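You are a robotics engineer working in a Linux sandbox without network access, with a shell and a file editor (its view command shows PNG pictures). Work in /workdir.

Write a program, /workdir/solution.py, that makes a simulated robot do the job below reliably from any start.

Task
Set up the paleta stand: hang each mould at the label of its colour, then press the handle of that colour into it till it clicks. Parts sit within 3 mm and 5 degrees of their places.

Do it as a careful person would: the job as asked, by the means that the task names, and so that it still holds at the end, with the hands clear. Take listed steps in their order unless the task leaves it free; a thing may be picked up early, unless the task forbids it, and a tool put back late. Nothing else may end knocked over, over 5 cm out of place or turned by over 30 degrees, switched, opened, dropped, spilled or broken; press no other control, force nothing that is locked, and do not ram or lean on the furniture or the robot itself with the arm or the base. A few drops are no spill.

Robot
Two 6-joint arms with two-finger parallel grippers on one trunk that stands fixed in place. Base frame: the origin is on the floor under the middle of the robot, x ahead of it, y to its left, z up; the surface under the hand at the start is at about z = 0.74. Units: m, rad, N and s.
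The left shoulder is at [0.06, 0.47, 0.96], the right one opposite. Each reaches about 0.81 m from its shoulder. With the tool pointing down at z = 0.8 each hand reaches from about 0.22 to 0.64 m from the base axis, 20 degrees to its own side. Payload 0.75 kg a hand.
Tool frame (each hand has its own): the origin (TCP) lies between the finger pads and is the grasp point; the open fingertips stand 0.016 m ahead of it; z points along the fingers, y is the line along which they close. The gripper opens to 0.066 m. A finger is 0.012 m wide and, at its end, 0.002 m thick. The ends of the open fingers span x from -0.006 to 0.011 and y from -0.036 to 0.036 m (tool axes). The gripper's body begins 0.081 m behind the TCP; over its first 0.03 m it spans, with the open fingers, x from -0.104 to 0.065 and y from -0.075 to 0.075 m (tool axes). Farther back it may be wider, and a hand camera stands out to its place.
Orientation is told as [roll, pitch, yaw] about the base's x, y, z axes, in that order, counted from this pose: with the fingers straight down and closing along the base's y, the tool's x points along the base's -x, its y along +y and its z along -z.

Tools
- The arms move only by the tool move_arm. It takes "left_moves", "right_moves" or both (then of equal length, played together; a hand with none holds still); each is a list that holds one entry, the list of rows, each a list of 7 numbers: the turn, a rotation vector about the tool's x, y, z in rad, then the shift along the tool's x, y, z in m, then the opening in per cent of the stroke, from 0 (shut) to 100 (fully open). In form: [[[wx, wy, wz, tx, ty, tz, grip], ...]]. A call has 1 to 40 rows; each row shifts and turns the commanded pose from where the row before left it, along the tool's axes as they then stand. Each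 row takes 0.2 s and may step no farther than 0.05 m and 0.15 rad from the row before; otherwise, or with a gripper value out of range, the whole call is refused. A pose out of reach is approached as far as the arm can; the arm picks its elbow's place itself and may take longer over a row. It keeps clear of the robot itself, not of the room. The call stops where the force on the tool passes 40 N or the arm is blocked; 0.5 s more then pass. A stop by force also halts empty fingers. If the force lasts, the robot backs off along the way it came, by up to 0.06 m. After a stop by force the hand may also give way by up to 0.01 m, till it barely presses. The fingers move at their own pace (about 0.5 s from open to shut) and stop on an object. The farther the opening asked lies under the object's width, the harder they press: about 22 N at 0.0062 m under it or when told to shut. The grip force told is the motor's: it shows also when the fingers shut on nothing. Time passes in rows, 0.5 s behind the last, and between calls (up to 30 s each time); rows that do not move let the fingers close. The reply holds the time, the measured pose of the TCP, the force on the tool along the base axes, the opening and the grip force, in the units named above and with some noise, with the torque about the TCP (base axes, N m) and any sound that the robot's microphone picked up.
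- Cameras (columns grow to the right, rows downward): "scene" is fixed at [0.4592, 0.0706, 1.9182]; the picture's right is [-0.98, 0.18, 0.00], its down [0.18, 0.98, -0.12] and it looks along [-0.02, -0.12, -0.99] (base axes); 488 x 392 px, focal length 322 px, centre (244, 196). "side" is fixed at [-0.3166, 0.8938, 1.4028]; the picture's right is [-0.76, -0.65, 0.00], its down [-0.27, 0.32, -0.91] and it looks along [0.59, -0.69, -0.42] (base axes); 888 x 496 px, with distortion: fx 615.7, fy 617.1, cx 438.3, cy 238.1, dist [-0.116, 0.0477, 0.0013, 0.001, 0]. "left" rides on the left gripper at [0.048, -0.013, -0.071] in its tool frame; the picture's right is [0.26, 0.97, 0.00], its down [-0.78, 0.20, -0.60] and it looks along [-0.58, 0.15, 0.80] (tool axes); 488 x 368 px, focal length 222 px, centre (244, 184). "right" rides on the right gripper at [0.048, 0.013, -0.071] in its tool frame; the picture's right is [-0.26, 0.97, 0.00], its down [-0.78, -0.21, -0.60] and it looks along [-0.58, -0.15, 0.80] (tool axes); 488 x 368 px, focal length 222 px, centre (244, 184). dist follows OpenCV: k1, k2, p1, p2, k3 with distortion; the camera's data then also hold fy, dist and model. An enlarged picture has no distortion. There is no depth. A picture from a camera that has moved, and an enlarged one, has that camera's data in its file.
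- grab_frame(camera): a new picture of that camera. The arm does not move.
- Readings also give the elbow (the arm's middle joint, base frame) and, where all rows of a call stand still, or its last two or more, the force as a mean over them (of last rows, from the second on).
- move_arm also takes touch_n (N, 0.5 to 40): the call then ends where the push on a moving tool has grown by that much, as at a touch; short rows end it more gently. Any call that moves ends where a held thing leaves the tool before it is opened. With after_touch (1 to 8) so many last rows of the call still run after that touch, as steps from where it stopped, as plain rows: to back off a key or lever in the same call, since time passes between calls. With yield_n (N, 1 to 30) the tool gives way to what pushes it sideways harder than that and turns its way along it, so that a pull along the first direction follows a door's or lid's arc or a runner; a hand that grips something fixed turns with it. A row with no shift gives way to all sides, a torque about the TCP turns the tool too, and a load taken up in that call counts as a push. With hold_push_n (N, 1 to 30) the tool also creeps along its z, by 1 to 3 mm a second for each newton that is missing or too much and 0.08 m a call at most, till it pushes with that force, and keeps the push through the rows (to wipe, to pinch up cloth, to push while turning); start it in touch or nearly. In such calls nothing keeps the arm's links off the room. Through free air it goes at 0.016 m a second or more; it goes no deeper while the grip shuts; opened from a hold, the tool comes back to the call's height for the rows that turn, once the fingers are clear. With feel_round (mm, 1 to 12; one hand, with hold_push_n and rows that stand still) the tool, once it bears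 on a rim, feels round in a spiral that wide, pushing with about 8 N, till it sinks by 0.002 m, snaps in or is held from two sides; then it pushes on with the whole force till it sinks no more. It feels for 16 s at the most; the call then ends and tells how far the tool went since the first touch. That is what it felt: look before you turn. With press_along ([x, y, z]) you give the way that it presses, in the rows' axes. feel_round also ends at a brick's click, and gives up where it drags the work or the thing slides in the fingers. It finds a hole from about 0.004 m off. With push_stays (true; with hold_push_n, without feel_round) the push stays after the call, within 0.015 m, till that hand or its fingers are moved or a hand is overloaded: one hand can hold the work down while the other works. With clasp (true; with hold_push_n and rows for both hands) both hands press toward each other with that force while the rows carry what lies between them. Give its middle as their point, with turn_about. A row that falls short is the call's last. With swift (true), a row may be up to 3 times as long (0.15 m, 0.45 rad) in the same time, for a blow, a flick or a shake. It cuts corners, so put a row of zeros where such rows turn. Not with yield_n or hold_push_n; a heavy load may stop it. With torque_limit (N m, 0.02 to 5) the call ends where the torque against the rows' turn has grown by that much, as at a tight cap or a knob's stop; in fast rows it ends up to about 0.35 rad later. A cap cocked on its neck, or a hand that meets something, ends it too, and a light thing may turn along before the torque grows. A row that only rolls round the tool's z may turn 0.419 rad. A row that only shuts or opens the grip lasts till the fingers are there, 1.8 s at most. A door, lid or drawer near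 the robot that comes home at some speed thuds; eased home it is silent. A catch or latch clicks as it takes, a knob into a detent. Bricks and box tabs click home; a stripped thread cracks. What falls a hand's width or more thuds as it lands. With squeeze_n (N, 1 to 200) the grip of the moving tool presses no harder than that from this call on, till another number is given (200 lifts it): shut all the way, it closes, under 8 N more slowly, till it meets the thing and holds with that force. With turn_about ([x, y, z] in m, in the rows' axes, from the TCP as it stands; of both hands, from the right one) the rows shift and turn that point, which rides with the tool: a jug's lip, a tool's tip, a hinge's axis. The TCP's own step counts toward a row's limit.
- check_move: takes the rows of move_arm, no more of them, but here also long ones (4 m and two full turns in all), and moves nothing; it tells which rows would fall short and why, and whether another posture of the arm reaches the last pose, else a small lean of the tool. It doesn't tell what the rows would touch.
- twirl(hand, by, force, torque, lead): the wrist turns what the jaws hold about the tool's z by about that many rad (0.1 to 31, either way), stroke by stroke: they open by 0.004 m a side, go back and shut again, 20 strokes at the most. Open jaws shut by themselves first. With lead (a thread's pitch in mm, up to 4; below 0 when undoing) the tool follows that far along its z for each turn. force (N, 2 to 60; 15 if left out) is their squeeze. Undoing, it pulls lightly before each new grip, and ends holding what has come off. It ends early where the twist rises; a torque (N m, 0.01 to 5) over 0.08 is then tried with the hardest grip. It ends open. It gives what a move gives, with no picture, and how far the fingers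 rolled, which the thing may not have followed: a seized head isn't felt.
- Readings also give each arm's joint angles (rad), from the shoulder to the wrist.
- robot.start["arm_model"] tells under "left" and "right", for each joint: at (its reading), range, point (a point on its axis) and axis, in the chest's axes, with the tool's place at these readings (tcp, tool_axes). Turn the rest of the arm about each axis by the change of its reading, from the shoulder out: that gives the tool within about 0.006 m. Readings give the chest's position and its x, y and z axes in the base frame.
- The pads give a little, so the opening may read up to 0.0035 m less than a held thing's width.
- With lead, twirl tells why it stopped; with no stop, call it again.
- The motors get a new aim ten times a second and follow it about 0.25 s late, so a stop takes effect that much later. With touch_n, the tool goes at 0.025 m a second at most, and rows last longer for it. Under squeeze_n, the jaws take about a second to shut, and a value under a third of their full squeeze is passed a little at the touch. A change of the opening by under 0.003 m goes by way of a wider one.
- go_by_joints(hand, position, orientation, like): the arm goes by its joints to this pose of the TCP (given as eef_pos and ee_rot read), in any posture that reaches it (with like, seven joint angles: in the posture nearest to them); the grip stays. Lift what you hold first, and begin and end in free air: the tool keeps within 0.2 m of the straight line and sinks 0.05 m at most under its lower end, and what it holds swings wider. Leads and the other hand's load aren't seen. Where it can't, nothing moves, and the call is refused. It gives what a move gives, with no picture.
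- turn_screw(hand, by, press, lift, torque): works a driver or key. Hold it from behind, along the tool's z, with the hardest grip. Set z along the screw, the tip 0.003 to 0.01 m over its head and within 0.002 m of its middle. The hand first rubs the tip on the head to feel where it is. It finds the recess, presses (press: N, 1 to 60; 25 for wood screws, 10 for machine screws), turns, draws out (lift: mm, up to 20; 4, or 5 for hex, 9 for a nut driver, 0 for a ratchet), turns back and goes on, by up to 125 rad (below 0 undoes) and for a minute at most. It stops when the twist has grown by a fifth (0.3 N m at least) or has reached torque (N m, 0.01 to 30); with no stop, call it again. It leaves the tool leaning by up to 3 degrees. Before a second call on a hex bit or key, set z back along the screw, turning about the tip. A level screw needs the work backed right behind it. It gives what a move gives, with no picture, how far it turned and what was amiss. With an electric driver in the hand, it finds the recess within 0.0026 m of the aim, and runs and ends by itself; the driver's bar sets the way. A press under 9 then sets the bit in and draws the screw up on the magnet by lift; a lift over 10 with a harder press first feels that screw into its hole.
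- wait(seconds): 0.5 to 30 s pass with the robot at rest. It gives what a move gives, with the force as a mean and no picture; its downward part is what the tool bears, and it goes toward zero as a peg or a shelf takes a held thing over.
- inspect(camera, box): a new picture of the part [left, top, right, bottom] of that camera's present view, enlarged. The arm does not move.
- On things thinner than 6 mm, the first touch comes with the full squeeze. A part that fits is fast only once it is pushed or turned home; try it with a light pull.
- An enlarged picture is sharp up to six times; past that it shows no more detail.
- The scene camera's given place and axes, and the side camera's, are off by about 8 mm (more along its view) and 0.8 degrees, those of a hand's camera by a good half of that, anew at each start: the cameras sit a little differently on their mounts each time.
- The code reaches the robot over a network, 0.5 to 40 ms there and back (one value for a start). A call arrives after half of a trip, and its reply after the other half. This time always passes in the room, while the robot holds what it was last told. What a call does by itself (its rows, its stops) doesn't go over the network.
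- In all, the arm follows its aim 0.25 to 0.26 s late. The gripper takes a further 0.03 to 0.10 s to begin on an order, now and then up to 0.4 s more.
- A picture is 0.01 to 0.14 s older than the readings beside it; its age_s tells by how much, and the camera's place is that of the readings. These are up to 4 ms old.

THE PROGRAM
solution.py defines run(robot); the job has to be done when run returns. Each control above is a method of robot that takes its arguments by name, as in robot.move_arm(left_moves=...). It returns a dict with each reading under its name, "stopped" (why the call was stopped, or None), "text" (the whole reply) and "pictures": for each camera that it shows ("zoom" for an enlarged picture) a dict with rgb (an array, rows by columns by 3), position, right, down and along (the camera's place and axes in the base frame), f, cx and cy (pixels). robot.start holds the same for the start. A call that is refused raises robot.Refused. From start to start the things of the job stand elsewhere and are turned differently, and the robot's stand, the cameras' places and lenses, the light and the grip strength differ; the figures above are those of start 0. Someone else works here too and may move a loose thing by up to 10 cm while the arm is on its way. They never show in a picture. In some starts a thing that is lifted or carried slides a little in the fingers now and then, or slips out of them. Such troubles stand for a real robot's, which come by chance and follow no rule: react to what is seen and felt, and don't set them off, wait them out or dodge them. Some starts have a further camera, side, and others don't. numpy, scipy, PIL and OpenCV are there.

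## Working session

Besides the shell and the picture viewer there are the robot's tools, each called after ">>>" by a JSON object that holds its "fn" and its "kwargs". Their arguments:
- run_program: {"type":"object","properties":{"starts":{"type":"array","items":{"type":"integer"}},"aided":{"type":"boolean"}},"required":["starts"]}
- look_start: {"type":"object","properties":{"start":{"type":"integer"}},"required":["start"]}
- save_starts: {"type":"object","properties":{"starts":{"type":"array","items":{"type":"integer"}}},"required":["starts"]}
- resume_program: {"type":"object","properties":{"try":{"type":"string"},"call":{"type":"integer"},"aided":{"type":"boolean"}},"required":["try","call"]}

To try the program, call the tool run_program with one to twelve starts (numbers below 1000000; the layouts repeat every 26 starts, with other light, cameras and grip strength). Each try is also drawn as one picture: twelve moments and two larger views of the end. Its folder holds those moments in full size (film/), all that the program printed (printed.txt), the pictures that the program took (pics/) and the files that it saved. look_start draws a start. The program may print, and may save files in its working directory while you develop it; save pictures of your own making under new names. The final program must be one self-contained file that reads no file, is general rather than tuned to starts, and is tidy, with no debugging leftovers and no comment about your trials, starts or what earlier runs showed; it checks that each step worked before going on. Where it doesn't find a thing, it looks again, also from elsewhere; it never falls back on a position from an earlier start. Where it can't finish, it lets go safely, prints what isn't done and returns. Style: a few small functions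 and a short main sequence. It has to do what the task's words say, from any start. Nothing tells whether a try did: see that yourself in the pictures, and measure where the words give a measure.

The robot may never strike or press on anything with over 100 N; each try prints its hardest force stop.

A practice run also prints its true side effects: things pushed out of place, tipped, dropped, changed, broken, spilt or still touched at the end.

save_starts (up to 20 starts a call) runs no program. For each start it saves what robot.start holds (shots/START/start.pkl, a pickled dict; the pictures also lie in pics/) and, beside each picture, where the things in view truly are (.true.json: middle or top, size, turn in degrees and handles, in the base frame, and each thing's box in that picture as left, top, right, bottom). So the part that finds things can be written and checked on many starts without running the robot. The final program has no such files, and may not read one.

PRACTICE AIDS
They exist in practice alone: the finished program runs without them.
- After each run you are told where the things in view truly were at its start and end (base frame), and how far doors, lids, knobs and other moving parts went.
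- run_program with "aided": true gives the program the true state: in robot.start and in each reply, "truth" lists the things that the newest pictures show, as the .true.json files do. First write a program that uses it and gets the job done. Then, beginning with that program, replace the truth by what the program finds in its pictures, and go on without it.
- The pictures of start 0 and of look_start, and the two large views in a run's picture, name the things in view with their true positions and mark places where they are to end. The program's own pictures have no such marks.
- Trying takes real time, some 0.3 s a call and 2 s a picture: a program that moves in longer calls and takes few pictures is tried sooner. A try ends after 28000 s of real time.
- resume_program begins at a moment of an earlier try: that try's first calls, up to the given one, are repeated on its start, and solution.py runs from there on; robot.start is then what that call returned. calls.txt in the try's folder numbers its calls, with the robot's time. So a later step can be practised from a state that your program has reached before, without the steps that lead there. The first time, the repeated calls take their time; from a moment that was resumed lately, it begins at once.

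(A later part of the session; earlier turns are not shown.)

View /workdir/tmp/a.png

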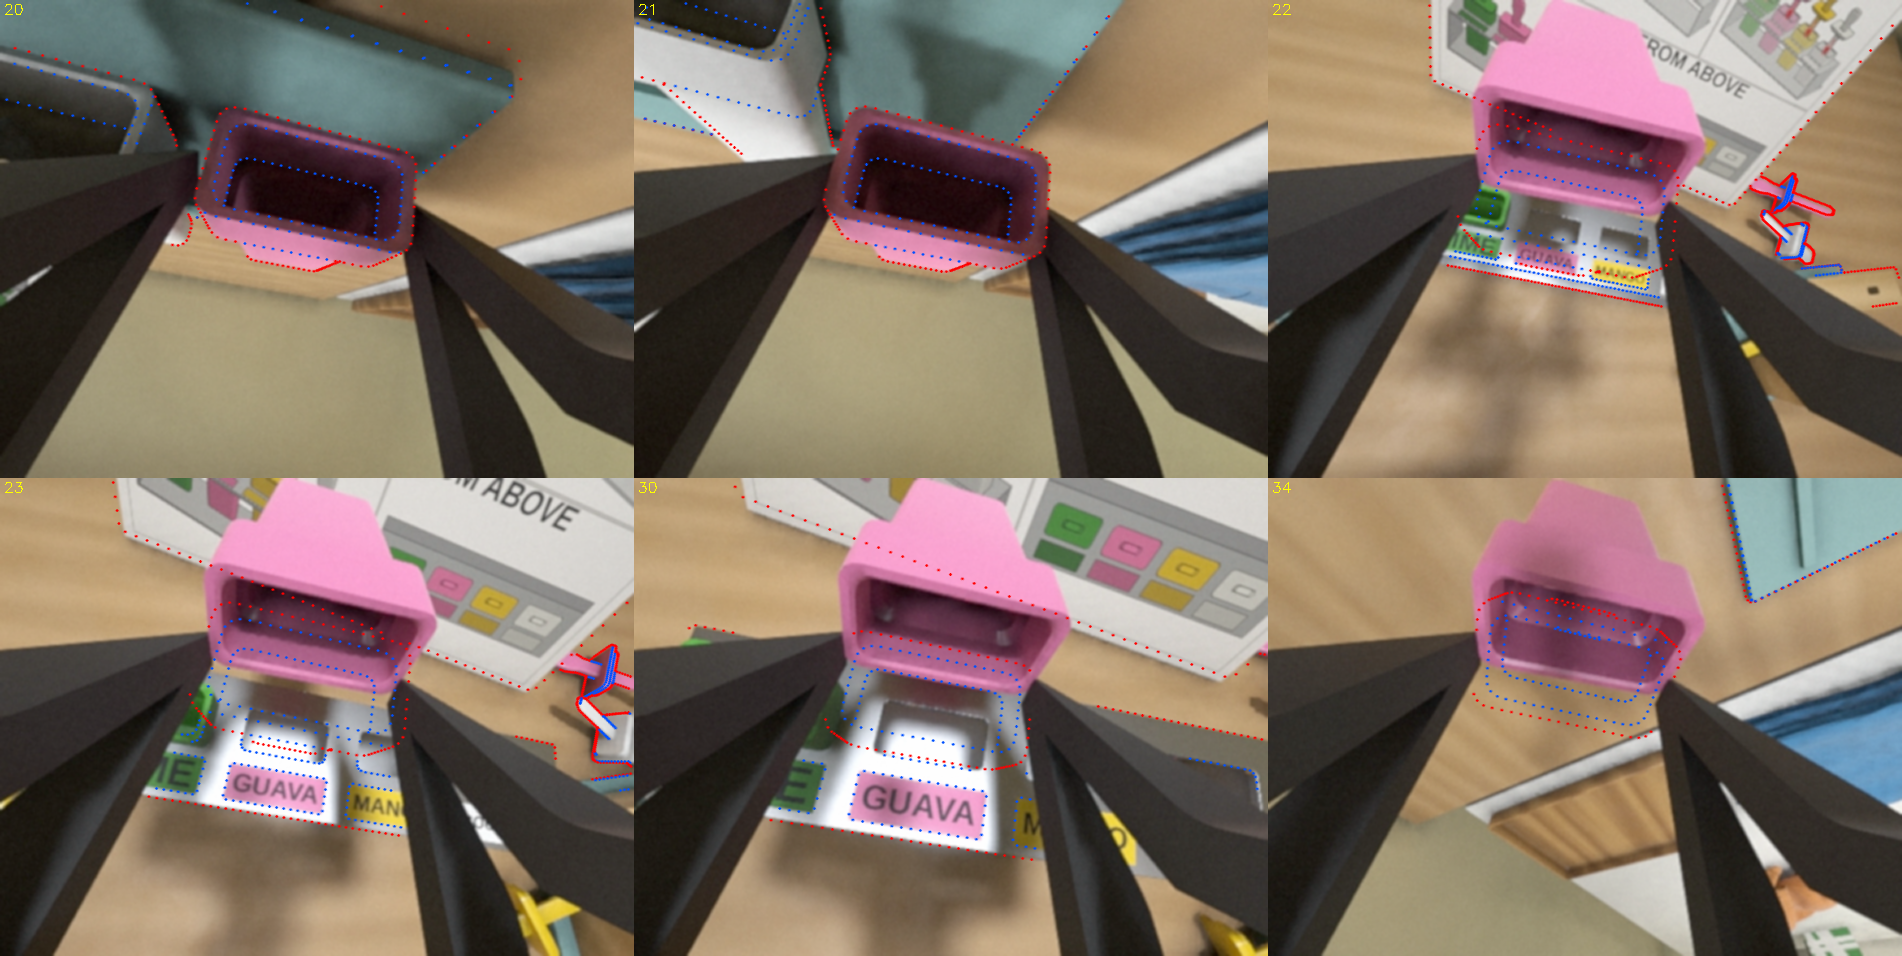

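```bash
cd /workdir/dev; wc -l *.py | tail -30; cat h_act.py
```

```text
   303 h_act.py
   168 i_main.py
    16 jumps.py
    70 k0.py
     4 lib.py
    10 mont.py
    24 pl1.py
    24 pl2.py
    32 rect.py
    20 replay.py
    20 rw.py
    22 show.py
   101 t1.py
    14 t2.py
    35 t3.py
    24 t4.py
    16 t_col.py
    15 t_d2.py
    28 t_det.py
    12 t_ev.py
    13 t_m2.py
    57 t_m3.py
     9 t_m4.py
    17 t_mount.py
    10 t_msk.py
     9 t_mv.py
    18 t_tab.py
    16 truth.py
    85 z_log.py
  2937 total


# ---------------------------------------------------------------- looking with a hand

def find_mount(arm, picture):
    """Finds where the camera truly sits on the hand, from the fingers in its picture."""
    fingers = Shape([FINGER[0] * [1, side, 1] + Y * side * arm.told("opening") / 2 for side in (1, -1)], spacing=2 * MM)
    fingers.weight *= fingers.points[:, 2] > -26 * MM
    doubt = spread(0.3, (3.5, 3.5, 8), arm.told_mount, fingers.centre)
    found = fit(View(picture, arm.told_mount), fingers, "black", np.eye(4), doubt, 200)
    if found.share() > 0.7:
        arm.mount = inv(found.pose) @ arm.told_mount


def check_load(arm, world, view):
    """Finds how the load sits between the fingers, where it may have slid or swung."""
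    part, tool = arm.load, arm.tool()
    pinch, held = tool @ shift(*FINGERTIP - 5 * MM * Z), tool @ arm.grip
    world.aim_view(view, arm, part)

    def attempt(swing, size):
        guess = pinch @ turn(Y * rad(swing)) @ inv(pinch) @ held
        doubt = spread(np.multiply((1, 2, 1), size), (1.3 * size, 0.6, 1.3 * size), pinch, apply(guess, part.shape.centre))
        return fit(view, part.shape, part.colour, guess, doubt)

    found = attempt(0, 1)
    if found.share() < 0.9:
        found = max(found, attempt(0, 4), key=lambda f: f.score() + 4 * (f is found))
    if found.share() < 0.75:
        found = max([found, *(attempt(swing, 4) for swing in (-18, 18, -36, 36, -55, 55, -75, 75))],
                    key=lambda f: f.score() * (f.share() > found.share() + 0.1 or f is found) + 10 * (f is found))
    if found.share() < 0.45:
        raise Trouble(f"the {part.name} is not seen in the hand")
    arm.grip = inv(tool) @ found.pose
    return found


def allow_for_motion(arm, world):
    """Adds the doubt that comes with the arm's motion since its last look, and with what it may have touched."""
    moved = min(norm(arm.joints - arm.looked_from), 1.5)
    world.loosen(arm, np.diag(np.r_[rad([0.1, 0.1, 0.1, 0.3, 0.3, 0.3]), [1 * MM] * 3] ** 2) * (0.1 + moved))
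    arm.looked_from = arm.joints
    points = apply(arm.tool(), np.vstack([HAND_POINTS + HAND_OPENS * arm.told("opening"), load_points(arm)]))
    touched = {t.carrier or t for t in world.things if t.pose is not None and distance(points, [(t.shape, t.pose)]).min() < 6 * MM}
    for thing in touched:
        world.loosen(thing, spread(1, 0.7) if thing in world.parts else spread((0.1, 0.1, 0.5), (1.5, 1.5, 0.1)))


def load_points(arm):
    return apply(arm.grip, PART_POINTS[arm.load.shape]) if arm.load else np.zeros((0, 3))


def look(arm, world, target=None, picture=None):
    """Brings the arm's offsets, the things in view and its load's place in the hand into line with a new picture."""
    view = View(picture or arm.picture())
    allow_for_motion(arm, world)
    for thing in world.things[1:]:
        if thing is not target and thing.pose is not None and norm(thing.middle()[:3, 3] - arm.camera()[:3, 3]) < 0.45:
            found = world.compare(arm, view, thing)
            if found.due > 40 and found.share() > 0.78:
                world.accept(arm, thing, found)
                thing.seen_close |= found.share() > 0.88
            elif found.due > 40 and found.share() < 0.35 and not thing.carrier:
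                thing.seen_close = False
    if target:
        expected = target.middle()
        locate(world, arm, view, target)
        if target.pose is None or miss(expected, target.middle()) > 0.015:
            raise Trouble(f"the {target.name} is not where it was")
        target.seen_close = True
    if arm.load:
        check_load(arm, world, view)
    return view


# ---------------------------------------------------------------- moving

CLEARANCE = 0.02
PARKED = {"left": np.array([0.6, -0.62, 1.85, 0, 2.0, 0]), "right": np.array([-0.3, -0.62, 1.85, 0, 2.0, 0])}


def route(arm, world, goal):
    """Joint readings that lead to the goal clear of everything, with a load always over the table.

    Near its two ends the way may be as tight as they are.
    """
    obstacles, opening, load = world.obstacles(), max(arm.opening, arm.told("opening")), load_points(arm)
    ends = np.array([arm.joints, goal])
    tips, had = arm.frames(ends)[-1][:, :3, 3], room(arm, ends, opening, obstacles, 2 * CLEARANCE, load)

    @functools.lru_cache(None)
    def free(a, b):
        joints = np.linspace(a, b, 2 + int(abs(np.subtract(b, a)) @ [35, 35, 30, 12, 14, 8]))
        points = arm.frames(joints)[-1][:, :3, 3]
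        away = norm(points[:, None] - tips, axis=2)
        needed = np.minimum((had - MM + 0.2 * away).min(1), CLEARANCE)
        over = world.on_table(points, 0.02) | (away.min(1) < 0.06) | (not arm.load)
        out = outreach(joints).min() > min(LEAST_OUTREACH, outreach(ends).min() - MM)
        return out and over.all() and (room(arm, joints, opening, obstacles, 2 * CLEARANCE, load) > needed).all()

    def vias(end, size):
        tool = arm.frames(end)[-1]
        lifts = world.chance.uniform([-0.12, -0.12, 0.03], [0.12, 0.12, 0.25], (6, 3)) * size
        raised = arm.solve(np.array([shift(*lift) @ tool for lift in lifts]))[int(end[4] < 0)]
        bent = end + world.chance.uniform([-0.3, -1.1, -0.6, 0, -0.5, 0], [0.3, -0.1, 0.7, 0, 0.5, 0], (6, 6)) * size
        points = [end, *raised[abs(raised - end).max(1) < 1.5], *np.clip(bent, *(LIMITS + [[0.05], [-0.05]]))]
        return list(map(tuple, points))

    for size in (0.4, 0.7, 1, 0.5, 1, 1):
        ways = [list(dict.fromkeys([tuple(ends[0]), a, b, tuple(goal)]))
                for a, b in itertools.product(vias(ends[0], size), vias(goal, size))]
        for way in sorted(ways, key=lambda way: abs(np.diff(way, axis=0) * [3, 3, 2, 1, 1, 1]).max(1, initial=0).sum()):
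            legs = list(zip(way, way[1:]))
            if all(free(*leg) for leg in legs[:1] + legs[:0:-1]):
                return np.array(way[1:])
    raise Trouble(f"the {arm.side} arm finds no free way")


def park(arm, world):
    if abs(arm.joints - PARKED[arm.side]).max() > 0.15:
        arm.swing(route(arm, world, PARKED[arm.side]))


def travel(arm, world, goal):
    for other in world.arms:
        if other is not arm:
            park(other, world)
    arm.swing(route(arm, world, goal))


def viewpoint(arm, world, point):
    """The best found of the places from which the hand's camera sees a point: a mark, and the joint readings."""
    tips, rolls = world.chance.normal(0, 0.3, (2, 600)), world.chance.uniform(-np.pi, np.pi, 600)
    away = world.chance.uniform(0.19, 0.33, 600)
    cameras = spin(0, tips[0]) @ spin(1, tips[1]) @ spin(2, rolls) @ turn(X * np.pi)
    cameras[:, :3, 3] = point - cameras[:, :3, 2] * away[:, None]
    marks, joints = reach(arm, cameras @ turn(-0.25 * X) @ inv(arm.mount), 0 * Z)
    joints = joints[:, 2]
    marks -= 15 * away + 2 * norm(tips, axis=0) + 0.3 * abs(joints - arm.joints).sum(1)
    sight = point + (cameras[:, None, :3, 3] - point) * np.linspace(0.15, 0.8, 20)[:, None]
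    marks -= 3 * (distance(sight, world.placed(), 0.01).min(1) < 3 * MM)
    able = np.flatnonzero(np.isfinite(marks))
    able = able[room(arm, joints[able], OPEN, world.obstacles(), 0.04, load_points(arm)) > 0.035]
    return max(zip(marks[able], joints[able]), key=lambda item: item[0], default=(-np.inf, None))


def peek(world, point):
    """Takes the hand that can do it best to where it sees a point, and looks. Gives the arm and its view."""
    mark, joints, arm = max(((*viewpoint(arm, world, point), arm) for arm in world.arms), key=lambda item: item[0])
    if joints is None:
        raise Trouble("no hand can look there")
    arm.opening = OPEN
    travel(arm, world, joints)
    return arm, look(arm, world)


def approach(arm, world, tool, lift, stroke, target):
    """Travels to a stroke of the work at a tool pose (a function), stopping short of it to look."""
    def strokes():
        mark, joints = reach(arm, tool()[None], lift)
        if not np.isfinite(mark[0]):
            raise Trouble(f"the {arm.side} arm cannot get there")
        return joints[0]

    near = strokes()[stroke]
    poses = [shift(0, 0, up) @ arm.frames(near)[-1] @ shift(0, 0, -back) for back in (0.06, 0.03, 0) for up in (0.06, 0.03, 0)]
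    joints = arm.solve(np.array(poses))[int(near[4] < 0)]
    joints = joints[abs(joints - near).max(1) < 0.9]
    travel(arm, world, joints[room(arm, joints, arm.opening, world.obstacles(), 0.035, load_points(arm)).round(4).argmax()])
    look(arm, world, target)
    travel(arm, world, strokes()[stroke])


def settle(arm, world, goal, within, target):
    """Moves and looks in turn till the tool is that close to its goal: a function, as it shifts with what is seen."""
    upward = 0.3 if arm.load else 0.7
    for attempt in range(4):
        arm.glide(goal(), within, upward)
        look(arm, world, target)
        if miss(arm.tool(), goal(), upward) < (1.3 + 0.3 * attempt) * within:
            return
    if miss(arm.tool(), goal(), upward) > 3 * within:
        raise Trouble(f"the {arm.side} hand does not get into place")


# ---------------------------------------------------------------- handling

def holds(arm):
    return abs(arm.told("opening") + MM - arm.width) < 4.5 * MM


def best_opening(arm, world, part, way):
    """The opening that leaves most play round the part without coming close to anything else."""
    joints = reach(arm, (part.pose @ way.grasp)[None], 0 * Z)[1][0, :3]

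    def mark(opening):
        return (room(arm, joints, opening, [(part.shape, part.pose)], 0.01).min() + 0.1 * opening
                + 3 * room(arm, joints, opening, world.obstacles(part), 6 * MM).min())

    return max(np.minimum(way.width + np.arange(9, 26, 4) * MM, OPEN), key=mark)


def pick(world, part, way):
    """Takes hold of a part as planned and lifts it clear."""
    arm, lift = way.arm, way_out(part, world.obstacles(part))
    arm.opening = best_opening(arm, world, part, way)
    approach(arm, world, lambda: part.pose @ way.grasp, lift, 0, part)
    look(arm, world, part)
    if not rate_pick(arm, part, Grasps(way.grasp[None], np.array([way.width]), 0), world.obstacles(part))[0] > way.pick_mark - 8:
        raise Trouble(f"there is less room at the {part.name} than it seemed")
    for back, within in ((0.016, 2 * MM), (0, 1.5 * MM)):
        settle(arm, world, lambda: part.pose @ way.grasp @ shift(0, 0, -back), within, part)
    lift, opening, arm.width = way_out(part, world.obstacles(part)), arm.opening, way.width
    arm.set_opening(0)
    if not holds(arm):
        arm.set_opening(opening)
        raise Trouble(f"the fingers missed the {part.name}")
    off = gap(np.eye(4), inv(arm.tool()) @ part.pose @ way.grasp)
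    arm.load, arm.grip = part, nudged(np.eye(4), off * [0, 1, 0, 1, 0, 1]) @ inv(way.grasp)
    arm.deliveries, part.picks = 0, part.picks + 1
    world.forget(part)
    arm.shift_by(lift)
    look(arm, world)


def lower(arm, world, place, stages, target):
    """Brings the load over a place (a function that gives its pose) and down by stages (height, how exactly)."""
    def tool(height=0):
        return shift(0, 0, height) @ place() @ inv(arm.grip)

    approach(arm, world, tool, Z * stages[0][0], 4, target)
    look(arm, world, target)
    for height, within in stages:
        if miss(arm.tool(), tool(height), 0.3) > within:
            settle(arm, world, lambda: tool(height), within, target)
    return tool


def let_go(arm, world):
    """Opens the fingers a little, draws them back along themselves and looks."""
    part, pose = arm.load, arm.tool() @ arm.grip
    arm.load = None
    world.place(part, pose, spread(4, 3), arm)
    arm.set_opening(arm.width + 7 * MM)
    arm.shift_by(-BACK * arm.tool()[:3, 2])


def lay_down(arm, world, rest):
    part = arm.load
    tool = lower(arm, world, lambda: rest, [(OVER_REST, 8 * MM), (0.012, 3 * MM)], None)
    arm.follow(arm.line(tool(1.5 * MM)))
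    let_go(arm, world)
    world.place(part, rest, spread(6, (5, 5, 2)), arm)
    look(arm, world, part)


def hang(arm, world, way):
    """Lowers the mould in the hand into its slot and checks that it hangs there."""
    mould = arm.load
    tool = lower(arm, world, lambda: world.seat(mould) @ way, [(OVER_SEAT - 6 * MM, 2.2 * MM), (0.03, 1.3 * MM)], world.stand)
    arm.creep(tool(3 * MM))
    let_go(arm, world)
    world.place(mould, world.seat(mould), spread(2, 2), world.stand)
    look(arm, world, mould)
    if not mould.carrier:
        raise Trouble(f"the {mould.name} is not seen to hang straight")


def press(arm, world, way):
    """Lowers the handle in the hand into its mould and presses till it clicks."""
    handle, arm.clicked = arm.load, False
    tool = lower(arm, world, lambda: world.seat(handle) @ way, [(OVER_SEAT - 4 * MM, 4 * MM), (0.025, 1.3 * MM)], world.stand)
    arm.glide(tool(0.011), MM, 0.3)
    path = arm.line(tool(-0.016), 2 * MM)
    for piece in [path[:5], *path[5:, None]]:
        arm.follow(piece)
        if arm.clicked or (arm.tool() - arm.frames(piece[-1])[-1])[2, 3] > 8 * MM:
            break
    if not arm.clicked:
        arm.feel_down(16)
    arm.send([arm.at_ease()])
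    if not arm.clicked:
        raise Trouble(f"the {handle.name} did not click")
    let_go(arm, world)
    world.fasten(handle)
    look(arm, world, handle)


def deliver(arm, world, rest=None):
    """Takes the part in the hand to its seat if it can go there now; else lays it down, by choice at this rest."""
    part = arm.load
    arm.deliveries += 1
    held = Grasps(inv(arm.grip)[None], np.array([arm.width]), np.zeros(1))
    marks = rate_seat(arm, world, part, held)[:, 0]
    if rest is None and marks.max() > -16 and part in due_parts(world) and arm.deliveries < 4:
        return (hang if part.shape is MOULD else press)(arm, world, (np.eye(4), HALF_TURN)[marks.argmax()])
    if rest is None or rate(arm, rest @ held.poses, held.widths + 6 * MM, Z * OVER_REST, world.obstacles())[0] < -12:
        rest = best_rest(arm, world, part, held, held.marks, both_ways(RESTS[part.shape]))[2]
    if rest is None:
        rest = best_rest(arm, world, part, held, held.marks, tilted_rests(part.shape, held))[2]
    if rest is None:
        raise Trouble(f"there is no place to lay the {part.name} down")
    lay_down(arm, world, rest)
```

```bash
cd /workdir/dev; cat i_main.py
```

```text
# ---------------------------------------------------------------- the job

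def loose(world):
    """The things, other than the leaflet, that are in no hand."""
    return [thing for thing in world.things[1:] if all(thing is not arm.load for arm in world.arms)]


def due_parts(world):
    """The parts whose turn it is: the moulds, and when these hang, their handles."""
    todo = [part for part in world.parts if not part.carrier and part.troubles + part.picks < 16]
    return [p for p in todo if p.shape is MOULD] or [p for p in todo if world.moulds[p.colour].carrier]


def survey(world):
    """Checks all things in a new overview, and looks for those that are missing."""
    for arm in world.arms:
        if not arm.load:
            park(arm, world)
    picture = world.robot.grab_frame(camera="scene")["pictures"]["scene"]
    view = View(overview(world.robot, picture), world.eye.pose)
    world.set_table(*table_edges(view))
    locate(world, world.eye, View(picture), world.leaflet)
    for thing in loose(world):
        covered = thing.shape is MOULD and world.handles[thing.colour].carrier
        if not (covered or thing.carrier and thing.pose is None):
            locate(world, world.eye, view, thing)
    for thing in loose(world):
        if thing.pose is None and not thing.carrier:
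            locate(world, world.eye, view, thing)
    world.overview = view


def search(world, thing):
    """Looks with the hands for a thing, most of all where the scene camera cannot see."""
    spots = world.chance.uniform([world.front, -0.62, TABLE + 0.02], [0.7, 0.45, TABLE + 0.02], (400, 3))
    world.aim_view(world.overview, world.eye)
    unseen = world.overview.hidden(spots) | ~world.overview.inside(world.overview.project(spots))
    odds = (unseen + 0.05) * (distance(spots, world.placed()) > 0.005) + 1e-6
    for _ in range(8):
        spot = spots[world.chance.choice(len(spots), p=odds / odds.sum())]
        arm, view = peek(world, spot)
        if locate(world, arm, view, thing):
            return
        odds[view.inside(view.project(spots), 40) & ~view.hidden(spots)] *= 0.02
    raise Trouble(f"the {thing.name} is not to be seen")


def examine(world, thing):
    """Makes sure of a thing's pose by a close look."""
    if thing.pose is None:
        search(world, thing)
    elif not thing.seen_close:
        locate(world, *peek(world, thing.middle()[:3, 3]), thing)
    if thing.pose is None:
        raise Trouble(f"the {thing.name} is not where it seemed to be")
    thing.seen_close = True


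def get_ready(world):
    """Moves the arms out of the scene camera's way, finds the things, and sets the hands' cameras right."""
    for arm in world.arms:
        find_mount(arm, world.robot.start["pictures"][arm.side])
        with patiently(world):
            arm.sync(arm.joints + [0, -0.1, 0, 0, 0.1, 0])
            arm.follow([PARKED[arm.side]])
    survey(world)
    for arm in world.arms:
        latest = arm.reply
        arm.read(world.robot.start)
        look(arm, world, picture=world.robot.start["pictures"][arm.side])
        arm.read(latest)


def boxed_in(world):
    """The handles that can be reached now but could hardly be once all moulds hang."""
    hung = [(MOULD, world.seat(mould)) for mould in world.moulds.values() if not mould.carrier]

    def ease(handle, more):
        return max(rate_pick(arm, handle, GRASPS[HANDLE], world.obstacles(handle) + more).max() for arm in world.arms)

    return [handle for handle in world.handles.values() if hung and handle.pose is not None and not handle.troubles + handle.picks
            and distance(handle.middle()[:3, 3], hung, 0.15) < 0.15 and ease(handle, hung) < min(-6, ease(handle, []) - 3)]


def next_step(world):
    """Takes one part one step nearer to its seat."""
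    for arm in world.arms:
        if arm.load:
            world.task = arm.load
            if world.stand.pose is None:
                locate(world, arm, look(arm, world), world.stand)
            return deliver(arm, world)
    for world.task in (world.stand, *world.parts):
        if not world.task.carrier and world.task.troubles < 2:
            examine(world, world.task)
    early, plans = boxed_in(world), []
    for world.task in early or sorted(due_parts(world), key=lambda part: part.troubles + (0, -1, 0, 2)[min(part.picks, 3)]):
        examine(world, world.task)
        plans.append((plan(world, world.task, not early), world.task))
        if plans[-1][0].mark > -9:
            break
    way, world.task = max(plans, key=lambda item: item[0].mark - 5 * item[1].troubles)
    if not np.isfinite(way.mark):
        raise Trouble(f"the {world.task.name} cannot be grasped")
    pick(world, world.task, way)
    deliver(way.arm, world, way.rest)


def back_off(arm, world):
    """Takes a hand out from between the things, and notes whether it still holds its load."""
    if arm.load and not holds(arm):
        arm.load = None
    if arm.load:
        arm.load.pose = arm.tool() @ arm.grip
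        lift, arm.load.pose = way_out(arm.load, world.obstacles(arm.load)), None
    else:
        lift = -BACK * arm.tool()[:3, 2]
    if room(arm, arm.joints[None], arm.opening, world.obstacles(), CLEARANCE, load_points(arm))[0] < CLEARANCE:
        arm.shift_by(lift)


def patiently(world):
    return contextlib.suppress(Trouble, world.robot.Refused)


def recover(world):
    for arm in world.arms:
        with patiently(world):
            back_off(arm, world)
    with patiently(world):
        survey(world)


def finish(world):
    """Lays down what the hands still hold, takes them clear, and tells what is not done."""
    for arm in world.arms:
        with patiently(world):
            if arm.load:
                deliver(arm, world)
        if arm.load:
            with patiently(world):
                arm.creep(shift(0, 0, TABLE - apply(arm.tool(), load_points(arm))[:, 2].min()) @ arm.tool())
            with patiently(world):
                let_go(arm, world)
        with patiently(world):
            park(arm, world)
    for part in world.parts:
        if not part.carrier:
            print(f"not done: the {part.name} is not in its place")


def run(robot):
    world = World(robot)
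    get_ready(world)
    for _ in range(60):
        try:
            if not due_parts(world):
                survey(world)
                if not due_parts(world):
                    break
            next_step(world)
        except (Trouble, robot.Refused) as trouble:
            print(trouble)
            world.task.troubles += 1
            recover(world)
    finish(world)
```

```bash
cd /workdir/dev; cat a_geom.py b_shapes.py c_fit.py
```

```text
import collections
import contextlib
import functools
import itertools

import cv2
import numpy as np
from scipy.linalg import block_diag
from scipy.spatial import ConvexHull
from scipy.spatial.transform import Rotation

inv, norm, rad = np.linalg.inv, np.linalg.norm, np.radians
MM = 0.001
X, Y, Z = np.eye(3)
TABLE, TABLE_LENGTH = 0.74, 1.2
COLOURS = ("green", "pink", "yellow", "white")


# ---------------------------------------------------------------- poses

def shift(*p):
    pose = np.eye(4)
    pose[:3, 3] = p
    return pose


def turn(vector):
    pose = np.eye(4)
    pose[:3, :3] = cv2.Rodrigues(np.asarray(vector, float))[0]
    return pose


def frame(x, y, z, origin):
    pose = np.eye(4)
    pose[:3] = np.column_stack([x, y, z, origin])
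    return pose


def apply(pose, points):
    return points @ np.swapaxes(pose[..., :3, :3], -1, -2) + pose[..., None, :3, 3].reshape(
        pose.shape[:-2] + (1,) * (np.ndim(points) > 1) + (3,))


def unit(v):
    return v / np.maximum(norm(v, axis=-1, keepdims=True), 1e-12)


def gap(a, b):
    """Turn and shift, along the base axes, that lead from pose a to pose b."""
    return np.r_[Rotation.from_matrix(b[:3, :3] @ a[:3, :3].T).as_rotvec(), b[:3, 3] - a[:3, 3]]


def nudged(pose, step):
    """The pose turned about its own origin and shifted, along the base axes."""
    out = turn(step[:3]) @ pose
    out[:3, 3] = pose[:3, 3] + step[3:]
    return out


def lever(pivot, point):
    """The matrix that turns a turn and shift at pivot into the same motion at point."""
    return np.block([[np.eye(3), np.zeros((3, 3))], [np.cross(np.eye(3), point - pivot).T, np.eye(3)]])


def spread(degrees, millimetres, axes=np.eye(4), point=None):
    """The covariance of turns and shifts of these sizes about and along the axes of a pose, felt at a point."""
    root = np.kron(np.eye(2), axes[:3, :3]) * np.r_[np.ones(3) * rad(degrees), np.ones(3) * MM * millimetres]
    root = root if point is None else lever(axes[:3, 3], point) @ root
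    return root @ root.T


# ---------------------------------------------------------------- shapes

def ring(z, half_x, half_y, radius=0.0, x=0.0, y=0.0):
    """Outline of a level rectangle with round corners; sizes in mm, points in m."""
    points = []
    for k, (sx, sy) in enumerate(((1, 1), (-1, 1), (-1, -1), (1, -1))):
        for a in rad(90 * k + np.arange(0, 91, 30)) if radius else [0]:
            points.append([x + sx * (half_x - radius) + radius * np.cos(a),
                           y + sy * (half_y - radius) + radius * np.sin(a), z])
    return np.array(points) * MM


def loft(*rings):
    return np.vstack([ring(*r) for r in rings])


def block(x0, x1, y0, y1, z0, z1):
    return np.array([[x, y, z] for x in (x0, x1) for y in (y0, y1) for z in (z0, z1)]) * MM


class Shape:
    """Convex solids and level outlines (points, colour), with points spread along all their edges.

    Outlines inside a solid show through its throats, which are level rings.
    """

    def __init__(self, solids, outlines=(), spacing=3 * MM, throats=()):
        self.planes, self.throats, edges = [], throats, []
        for points in solids:
            hull = ConvexHull(points)
            self.planes.append(np.unique(hull.equations.round(6), axis=0))
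            for face, others in enumerate(hull.neighbors):
                for k, other in enumerate(others):
                    n1, n2 = hull.equations[[face, other], :3]
                    if face < other and n1 @ n2 < 0.99999:
                        edges.append((*points[np.delete(hull.simplices[face], k)], n1, n2, unit(n1 + n2), -1))
        for tag, (points, _) in enumerate(outlines):
            for a, b in zip(points, np.roll(points, -1, axis=0)):
                edges.append((a, b, Z, Z, unit(np.cross(b - a, Z)), tag))
        rows = []
        for a, b, n1, n2, outward, tag in edges:
            count = int(np.ceil(norm(b - a) / spacing))
            rows += [[*(a + (b - a) * (i + 0.5) / count), *unit(b - a), *n1, *n2, *outward,
                      norm(b - a) / count / spacing, tag] for i in range(count)]
        rows = np.array(rows)
        touched = sum((rows[:, :3] @ p[:, :3].T + p[:, 3]).max(1) < 0.1 * MM for p in self.planes)
        rows = rows[touched < 2]
        self.points, self.tangent, self.n1, self.n2, self.outward = np.split(rows[:, :15], 5, axis=1)
        self.weight, self.tag = rows[:, 15], rows[:, 16].astype(int)
        self.solids, self.outlines, self.corners = solids, outlines, np.vstack(solids)
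        self.centre = (self.corners.min(0) + self.corners.max(0)) / 2
        self.radius = norm(self.corners - self.centre, axis=1).max()
        self.boxes = [((p.max(0) + p.min(0)) / 2, (p.max(0) - p.min(0)) / 2) for p in solids]

    def first_hit(self, eye, points, grow=0.0):
        """Where the rays from eye first meet the shape: 1 is at the points, inf is never."""
        first = np.full(len(points), np.inf)
        for planes in self.planes:
            slope = (points - eye) @ planes[:, :3].T
            t = -(planes[:, :3] @ eye + planes[:, 3] - grow) / np.where(slope == 0, 1e-12, slope)
            enter, leave = np.where(slope < 0, t, 0).max(1), np.where(slope >= 0, t, np.inf).min(1)
            first = np.where(enter < leave, np.minimum(first, enter), first)
        return first

    def shows_inside(self, eye, points):
        seen = np.full(len(points), bool(self.throats))
        for corner in (throat.max(0) for throat in self.throats):
            there = points + (eye - points) * (corner[2] - points[:, 2:]) / (eye[2] - points[:, 2:])
            seen &= (abs(there) < corner - 0.5 * MM)[:, :2].all(1) | (points[:, 2] >= corner[2])
        return seen

    def distance(self, points):
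        """Each point's distance from the boxes round the solids, below 0 inside."""
        least = np.inf
        for middle, half in self.boxes:
            beyond = abs(points - middle).T - half[:, None]
            least = np.minimum(least, np.sqrt(np.square(beyond.clip(0)).sum(0)) + beyond.max(0).clip(None, 0))
        return least


def skin(solid, spacing):
    """Points spread over the faces of a convex solid, about that far apart."""
    shares = np.array([[i, j, 24 - i - j] for i in range(25) for j in range(25 - i)]) / 24
    points = np.vstack([solid, *(shares @ solid[ConvexHull(solid).simplices])])
    kept, away = [], np.full(len(points), np.inf)
    while away.max() > spacing * 0.7:
        corner = away[:len(solid)].max() > spacing * 0.35
        kept.append(points[(away[:len(solid)] if corner else away).argmax()])
        away = np.minimum(away, norm(points - kept[-1], axis=1))
    return np.array(kept)


# ---------------------------------------------------------------- the things of the job, in mm

SLOTS = dict(zip(COLOURS, (-105, -35, 35, 105)))
STAND_TOP, COLLAR = 78, 22
SEATS = {colour: shift(x * MM, 0, (STAND_TOP + COLLAR) * MM) for colour, x in SLOTS.items()}

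MOULD = Shape([loft((0, 28, 15.5, 4.5), (-COLLAR, 28, 15.5, 4.5)), loft((-21, 24.05, 11.55, 4.5), (-88, 21, 8.3, 4.9))],
              [(ring(*size), None) for size in ((-1.5, 24.8, 12.3, 4.8), (-19.3, 24.7, 12.3, 4.3), (-81.7, 18.5, 5.6, 4.8))],
              throats=[ring(0, 27, 14.5), ring(-1.6, 24.8, 12.3), ring(-20, 21.8, 9.6)])
HANDLE = Shape([loft((3, 28, 15.5, 4.8), (0, 28, 15.5, 4.8)),
                loft((1, 24.6, 12.55, 6), (-4.3, 24.6, 12.55, 6), (-5.9, 23.4, 11.1, 5)),
                loft((-5, 7, 2.15, 1.7), (-60, 7, 2.15, 1.7), (-66, 4, 1.4, 1.2)),
                loft((2, 8.55, 4.2, 3), (20.05, 8.55, 4.2, 3)),
                loft((20, 8.55, 4.2, 3), (30, 12, 4.7, 4), (43, 12, 4.7, 4), (47, 9, 3.7, 3))], spacing=2.5 * MM)
STAND = Shape([block(-150, 150, -45, 30, STAND_TOP - 2.5, STAND_TOP), block(-150, 150, -45, 45, 0, 2.5),
               block(-150, -148, -44, 29, 3, STAND_TOP - 3), block(148, 150, -44, 29, 3, STAND_TOP - 3)],
              [(ring(STAND_TOP, 25, 12.2, 4, x), None) for x in SLOTS.values()]
              + [(ring(STAND_TOP, 28, 10, 0, x, -30.3), colour) for colour, x in SLOTS.items()], 4 * MM)
HOLDER = Shape([block(-100, 100, -75, 75, 0, 10), block(-85, 85, 22, 62, 10.2, 80), block(-85, 85, -62, -22, 10.2, 80)],
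               [(ring(10, 99.8, 74.8), "teal")], 5 * MM)
BOARD = Shape([block(-145, 145, -70, 70, 0, 10)], [(ring(10, 144.8, 69.8), "teal")], 5 * MM)
LEAFLET = Shape([block(-210, 210, 0, 297, -3, 0)], spacing=10 * MM)

FINGERTIP = np.array([3.3, 0, 16]) * MM
FINGER = [loft((15.9, 4.9, 0.77, 0, 3.35, 0.89), (-30, 17.7, 8.7, 0, -0.3, 13.3)),
          loft((-29, 17.5, 8.5, 0, 0, 13), (-48, 27, 11, 0, 0, 16.5), (-71, 22, 11, 0, 0, 17))]
GRIPPER_BODY = [block(-22, 22, -75, 75, -99, -71), block(-32, 32, -50, 50, -99, -81), block(30, 65, -27, 27, -90, -66),
                block(-122, -40, -26, 26, -138, -90), block(-43, 25, -25, 25, -135, -83)]
FINGERS = [Shape([solid * [1, side, 1] for solid in FINGER]) for side in (1, -1)]
GRIPPER = Shape(GRIPPER_BODY, spacing=1)
UPPER_ARM, LOWER_ARM = (Shape([block(-45, ahead, -50, 50, -40, far)], spacing=1) for ahead, far in ((100, 340), (45, 380)))


# ---------------------------------------------------------------- seeing

def ramp(value, low, high):
    return np.clip((value - low) / (high - low), 0, 1)


class View:
    """A picture, its camera's pose, and the things (shape, pose) that may hide others in it."""

    def __init__(self, picture, pose=None, hiders=()):
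        self.pose = camera_pose(picture) if pose is None else pose
        self.f, self.centre = picture["f"], np.array([picture["cx"], picture["cy"]]) - 0.5
        self.rgb = cv2.GaussianBlur(picture["rgb"].astype(np.float32) / 255, (0, 0), 0.7)
        self.size = np.array(self.rgb.shape[1::-1])
        self.hiders, self.masks = list(hiders), {}

    def mask(self, colour):
        """How much each pixel looks like that colour, from 0 to 1."""
        if colour not in self.masks:
            h, s, v = cv2.split(cv2.cvtColor(self.rgb, cv2.COLOR_RGB2HSV))

            def hue(middle, half, soft):
                return ramp(abs((h - middle + 180) % 360 - 180), half + soft, half)

            self.masks[colour] = {
                "green": lambda: hue(108, 22, 14) * ramp(s, 0.2, 0.35) * ramp(v, 0.06, 0.12),
                "pink": lambda: hue(336, 22, 14) * ramp(s, 0.12, 0.22) * ramp(v, 0.1, 0.18),
                "yellow": lambda: hue(51, 9, 5) * ramp(s + (h - 45) * 0.025 + 0.25 * ramp(v, 0.85, 0.97), 0.5, 0.62)
                * ramp(s, 0.2, 0.3) * ramp(v, 0.12, 0.2),
                "white": lambda: ramp(s, 0.3, 0.17) * ramp(v, 0.22, 0.34) * (1 - self.mask("teal")),
                "teal": lambda: hue(165, 30, 18) * ramp(s, 0.09, 0.16) * ramp(v, 0.1, 0.18),
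                "black": lambda: ramp(v, 0.36, 0.24),
            }[colour]().astype(np.float32)
        return self.masks[colour]

    def project(self, points):
        local = apply(inv(self.pose), points)
        return local[..., :2] / np.maximum(local[..., 2:], 1e-4) * self.f + self.centre

    def inside(self, pixels, margin=2):
        return ((pixels > margin) & (pixels < self.size - 1 - margin)).all(-1)

    def on_level(self, pixels, z):
        """Where the rays through these pixels meet the level plane at height z."""
        local = (np.asarray(pixels, float) - self.centre) / self.f
        ray = local @ self.pose[:3, :2].T + self.pose[:3, 2]
        return self.pose[:3, 3] + ray * (z - self.pose[2, 3]) / ray[..., 2:]

    def hidden(self, points, grow=1 * MM):
        hidden, eye = np.zeros(len(points), bool), self.pose[:3, 3]
        rays = unit(points - eye)
        for shape, pose in self.hiders:
            near = norm(np.cross(rays, apply(pose, shape.centre) - eye), axis=1) < shape.radius + grow
            if near.any():
                back = inv(pose)
                hidden[near] |= shape.first_hit(apply(back, eye), apply(back, points[near]), grow) < 0.995
        return hidden


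def camera_pose(picture):
    return frame(*(picture[k] for k in ("right", "down", "along", "position")))


def sample(image, pixels):
    pixels = pixels.astype(np.float32)
    return cv2.remap(image, pixels[..., 0], pixels[..., 1], cv2.INTER_LINEAR, borderMode=cv2.BORDER_REPLICATE)


def visible_edges(view, shape, pose):
    """Which edge points show in the view, a sideways step from each, and which of them are silhouette."""
    eye = apply(inv(pose), view.pose[:3, 3])
    ray = unit(shape.points - eye)
    f1, f2 = (shape.n1 * ray).sum(1), (shape.n2 * ray).sum(1)
    rim = f1 * f2 < 0
    crease = (np.maximum(f1, f2) < -0.15) & (((shape.n1 * shape.n2).sum(1) < 0.3) | (shape.tag >= 0))
    index = np.flatnonzero(rim | crease)
    side = np.cross(ray[index], shape.tangent[index])
    slant = norm(side, axis=1)
    side = unit(side) * np.sign((side * shape.outward[index]).sum(1))[:, None]
    points = shape.points[index]
    world = apply(pose, points)
    keep = (shape.first_hit(eye, points, -0.3 * MM) > 1) | ((shape.tag[index] >= 0) & shape.shows_inside(eye, points))
    keep &= view.inside(view.project(world)) & (slant > 0.25)
    keep[keep] = ~view.hidden(world[keep])
    index, side = index[keep], side[keep]
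    outer = rim[index] & np.isinf(shape.first_hit(eye, points[keep] + side * 1.2 * MM))
    return index, side, outer, shape.weight[index] * slant[keep]


def edge_marks(view, pixels, normal, tints, reach):
    """The four plainest edges across each of these outline pixels: how far off, how trusted, and what they count.

    An edge at which the pixel's own colour ends is trusted most; one without that colour counts less.
    """
    steps = np.arange(-reach - 3, reach + 4)
    line = pixels[:, None] + normal[:, None] * steps[:, None]
    rgb = np.sqrt(sample(view.rgb, line) + 0.02)
    slope = norm(rgb[:, 2:] - rgb[:, :-2], axis=2)
    trust = np.full((len(pixels), len(steps) - 6), 0.5)
    for tint in set(tints) - {None}:
        own = sample(view.mask(tint), line[tints == tint])
        inner, outer = (own[:, :-6] + own[:, 1:-5]) / 2, (own[:, 5:-1] + own[:, 6:]) / 2
        ends = (inner - outer).clip(0)
        trust[tints == tint] = 0.3 + 0.3 * ends + 0.1 * inner if tint == "white" else np.maximum(ends, 0.08 + 0.12 * inner)
    before, here, after = slope[:, 1:-3], slope[:, 2:-2], slope[:, 3:-1]
    sure = np.where(trust > 0.11, 1, 0.6)
    trust *= (here >= before) * (here > after) * ramp(here, 0.015, 0.08) * view.inside(line[:, 3:-3], 1)
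    offsets = steps[3:-3] + 0.5 * (after - before) / np.maximum(2 * here - before - after, 1e-6)
    best = np.argsort(-trust * (0.3 + here) * np.exp(-(steps[3:-3] / reach) ** 2), axis=1)[:, :4]
    return (np.take_along_axis(marks, best, 1) for marks in (offsets.clip(-reach, reach), trust, sure * (trust > 0.04)))


def outline(view, shape, pose, colour, reach):
    """For each visible edge point: how a turn and shift of the shape move it sideways in the picture,
    the edges that lie near it there, its weight, and whether an edge has to show there."""
    index, side, outer, weight = visible_edges(view, shape, pose)
    if not len(index):
        return np.zeros((0, 6)), *np.zeros((3, 0, 4)), weight, outer
    points = apply(pose, shape.points[index])
    pixels, ahead, beside = (view.project(points + step @ pose[:3, :3].T * MM) for step in (0 * side, shape.tangent[index], side))
    normal = unit(ahead - pixels)[:, ::-1] * [1, -1]
    normal *= np.sign(((beside - pixels) * normal).sum(1))[:, None]
    due = outer | (shape.tag[index] >= 0)
    tints = np.where(due, np.array([tint for _, tint in shape.outlines] + [colour], object)[shape.tag[index]], None)
    local = apply(inv(view.pose), points)
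    pull = np.c_[normal, -(normal * local[:, :2]).sum(1) / local[:, 2]] * view.f / local[:, 2:] @ view.pose[:3, :3].T
    slope = np.c_[np.cross(points - apply(pose, shape.centre), pull), pull]
    return slope, *edge_marks(view, pixels, normal, tints, reach), weight, due


class Fit(collections.namedtuple("Fit", "pose doubt found due")):
    """A pose, the doubt that is left about it, how much of its outline was found, and how much should be visible."""

    def share(self):
        return self.found / (self.due + 1)

    def score(self):
        return self.found - 0.8 * (self.due - self.found)


def tempered(found, centre, guess, doubt):
    """A fit counts for less against its guess the less of its outline was found."""
    learnt = inv(found.doubt) - inv(doubt)
    damping = inv(np.eye(6) + learnt @ spread(1.2, 1) * (0.2 + 5 * ramp(found.share(), 0.85, 0.5)) ** 2)
    left = inv(inv(doubt) + damping @ learnt)
    step = left @ damping @ inv(found.doubt) @ gap(guess @ centre, found.pose @ centre)
    return found._replace(pose=nudged(guess @ centre, step) @ inv(centre), doubt=(left + left.T) / 2)


def fit(view, shape, colour, guess, doubt, starts=60):
    """Moves the shape onto its edges in the view, from many starts within the covariance doubt round the guess.

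    A seventh unknown is how far blur has swollen the outline.
    """
    centre, stiff = shift(*shape.centre), block_diag(inv(doubt), 0.35 ** -2)
    scatter = np.random.default_rng(0).standard_normal((starts, 7)) @ np.linalg.cholesky(inv(stiff)).T
    middle = guess @ centre
    unsure = norm(np.std(scatter[:, :6], axis=0) * np.repeat([shape.radius / 2, 1], 3))
    reach = int(np.clip(2 * unsure * view.f / norm(middle[:3, 3] - view.pose[:3, 3]), 16, 45))
    for reach, count, blurs in ((reach, starts, (5, 3.5, 2.5, 1.7, 1.2)), (8, starts // 4, (3, 2, 1.4, 1)), (4, 1, (1.3, 1, 0.8))):
        slope, offsets, trust, counts, weight, due = outline(view, shape, middle @ inv(centre), colour, reach)
        slope, back, steps = np.c_[slope, due], np.r_[gap(middle, guess @ centre), 0], scatter[:max(count, 1)]
        size = np.sqrt(np.square(steps @ slope.T).sum(1) / (len(slope) + 1) + 1e-9)
        steps = steps * (np.linspace(0, 0.55 * reach, len(steps)) / size).clip(0, 4)[:, None]
        for blur in blurs:
            near = trust * np.exp(-0.5 * ((offsets - (steps @ slope.T)[..., None]) / blur) ** 2)
            target, best = (near ** 2 * offsets).sum(2) / ((near ** 2).sum(2) + 1e-12), near.max(2)
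            weighed = slope.T * (best * weight)[:, None] / (1 + blur ** 2)
            left = inv(weighed @ slope + stiff)
            steps = (left @ (weighed @ target[..., None] + (stiff @ back)[:, None]))[..., 0]
        k = (best @ weight - 0.12 * (((steps - back) @ stiff) * (steps - back)).sum(1)).argmax()
        middle = nudged(middle, steps[k, :6])
    found = (counts * (abs(offsets - (slope @ steps[k])[:, None]) < 1.5)).max(1, initial=0)
    return tempered(Fit(middle @ inv(centre), left[k, :6, :6], weight @ (found * due), weight @ due), centre, guess, doubt)
```

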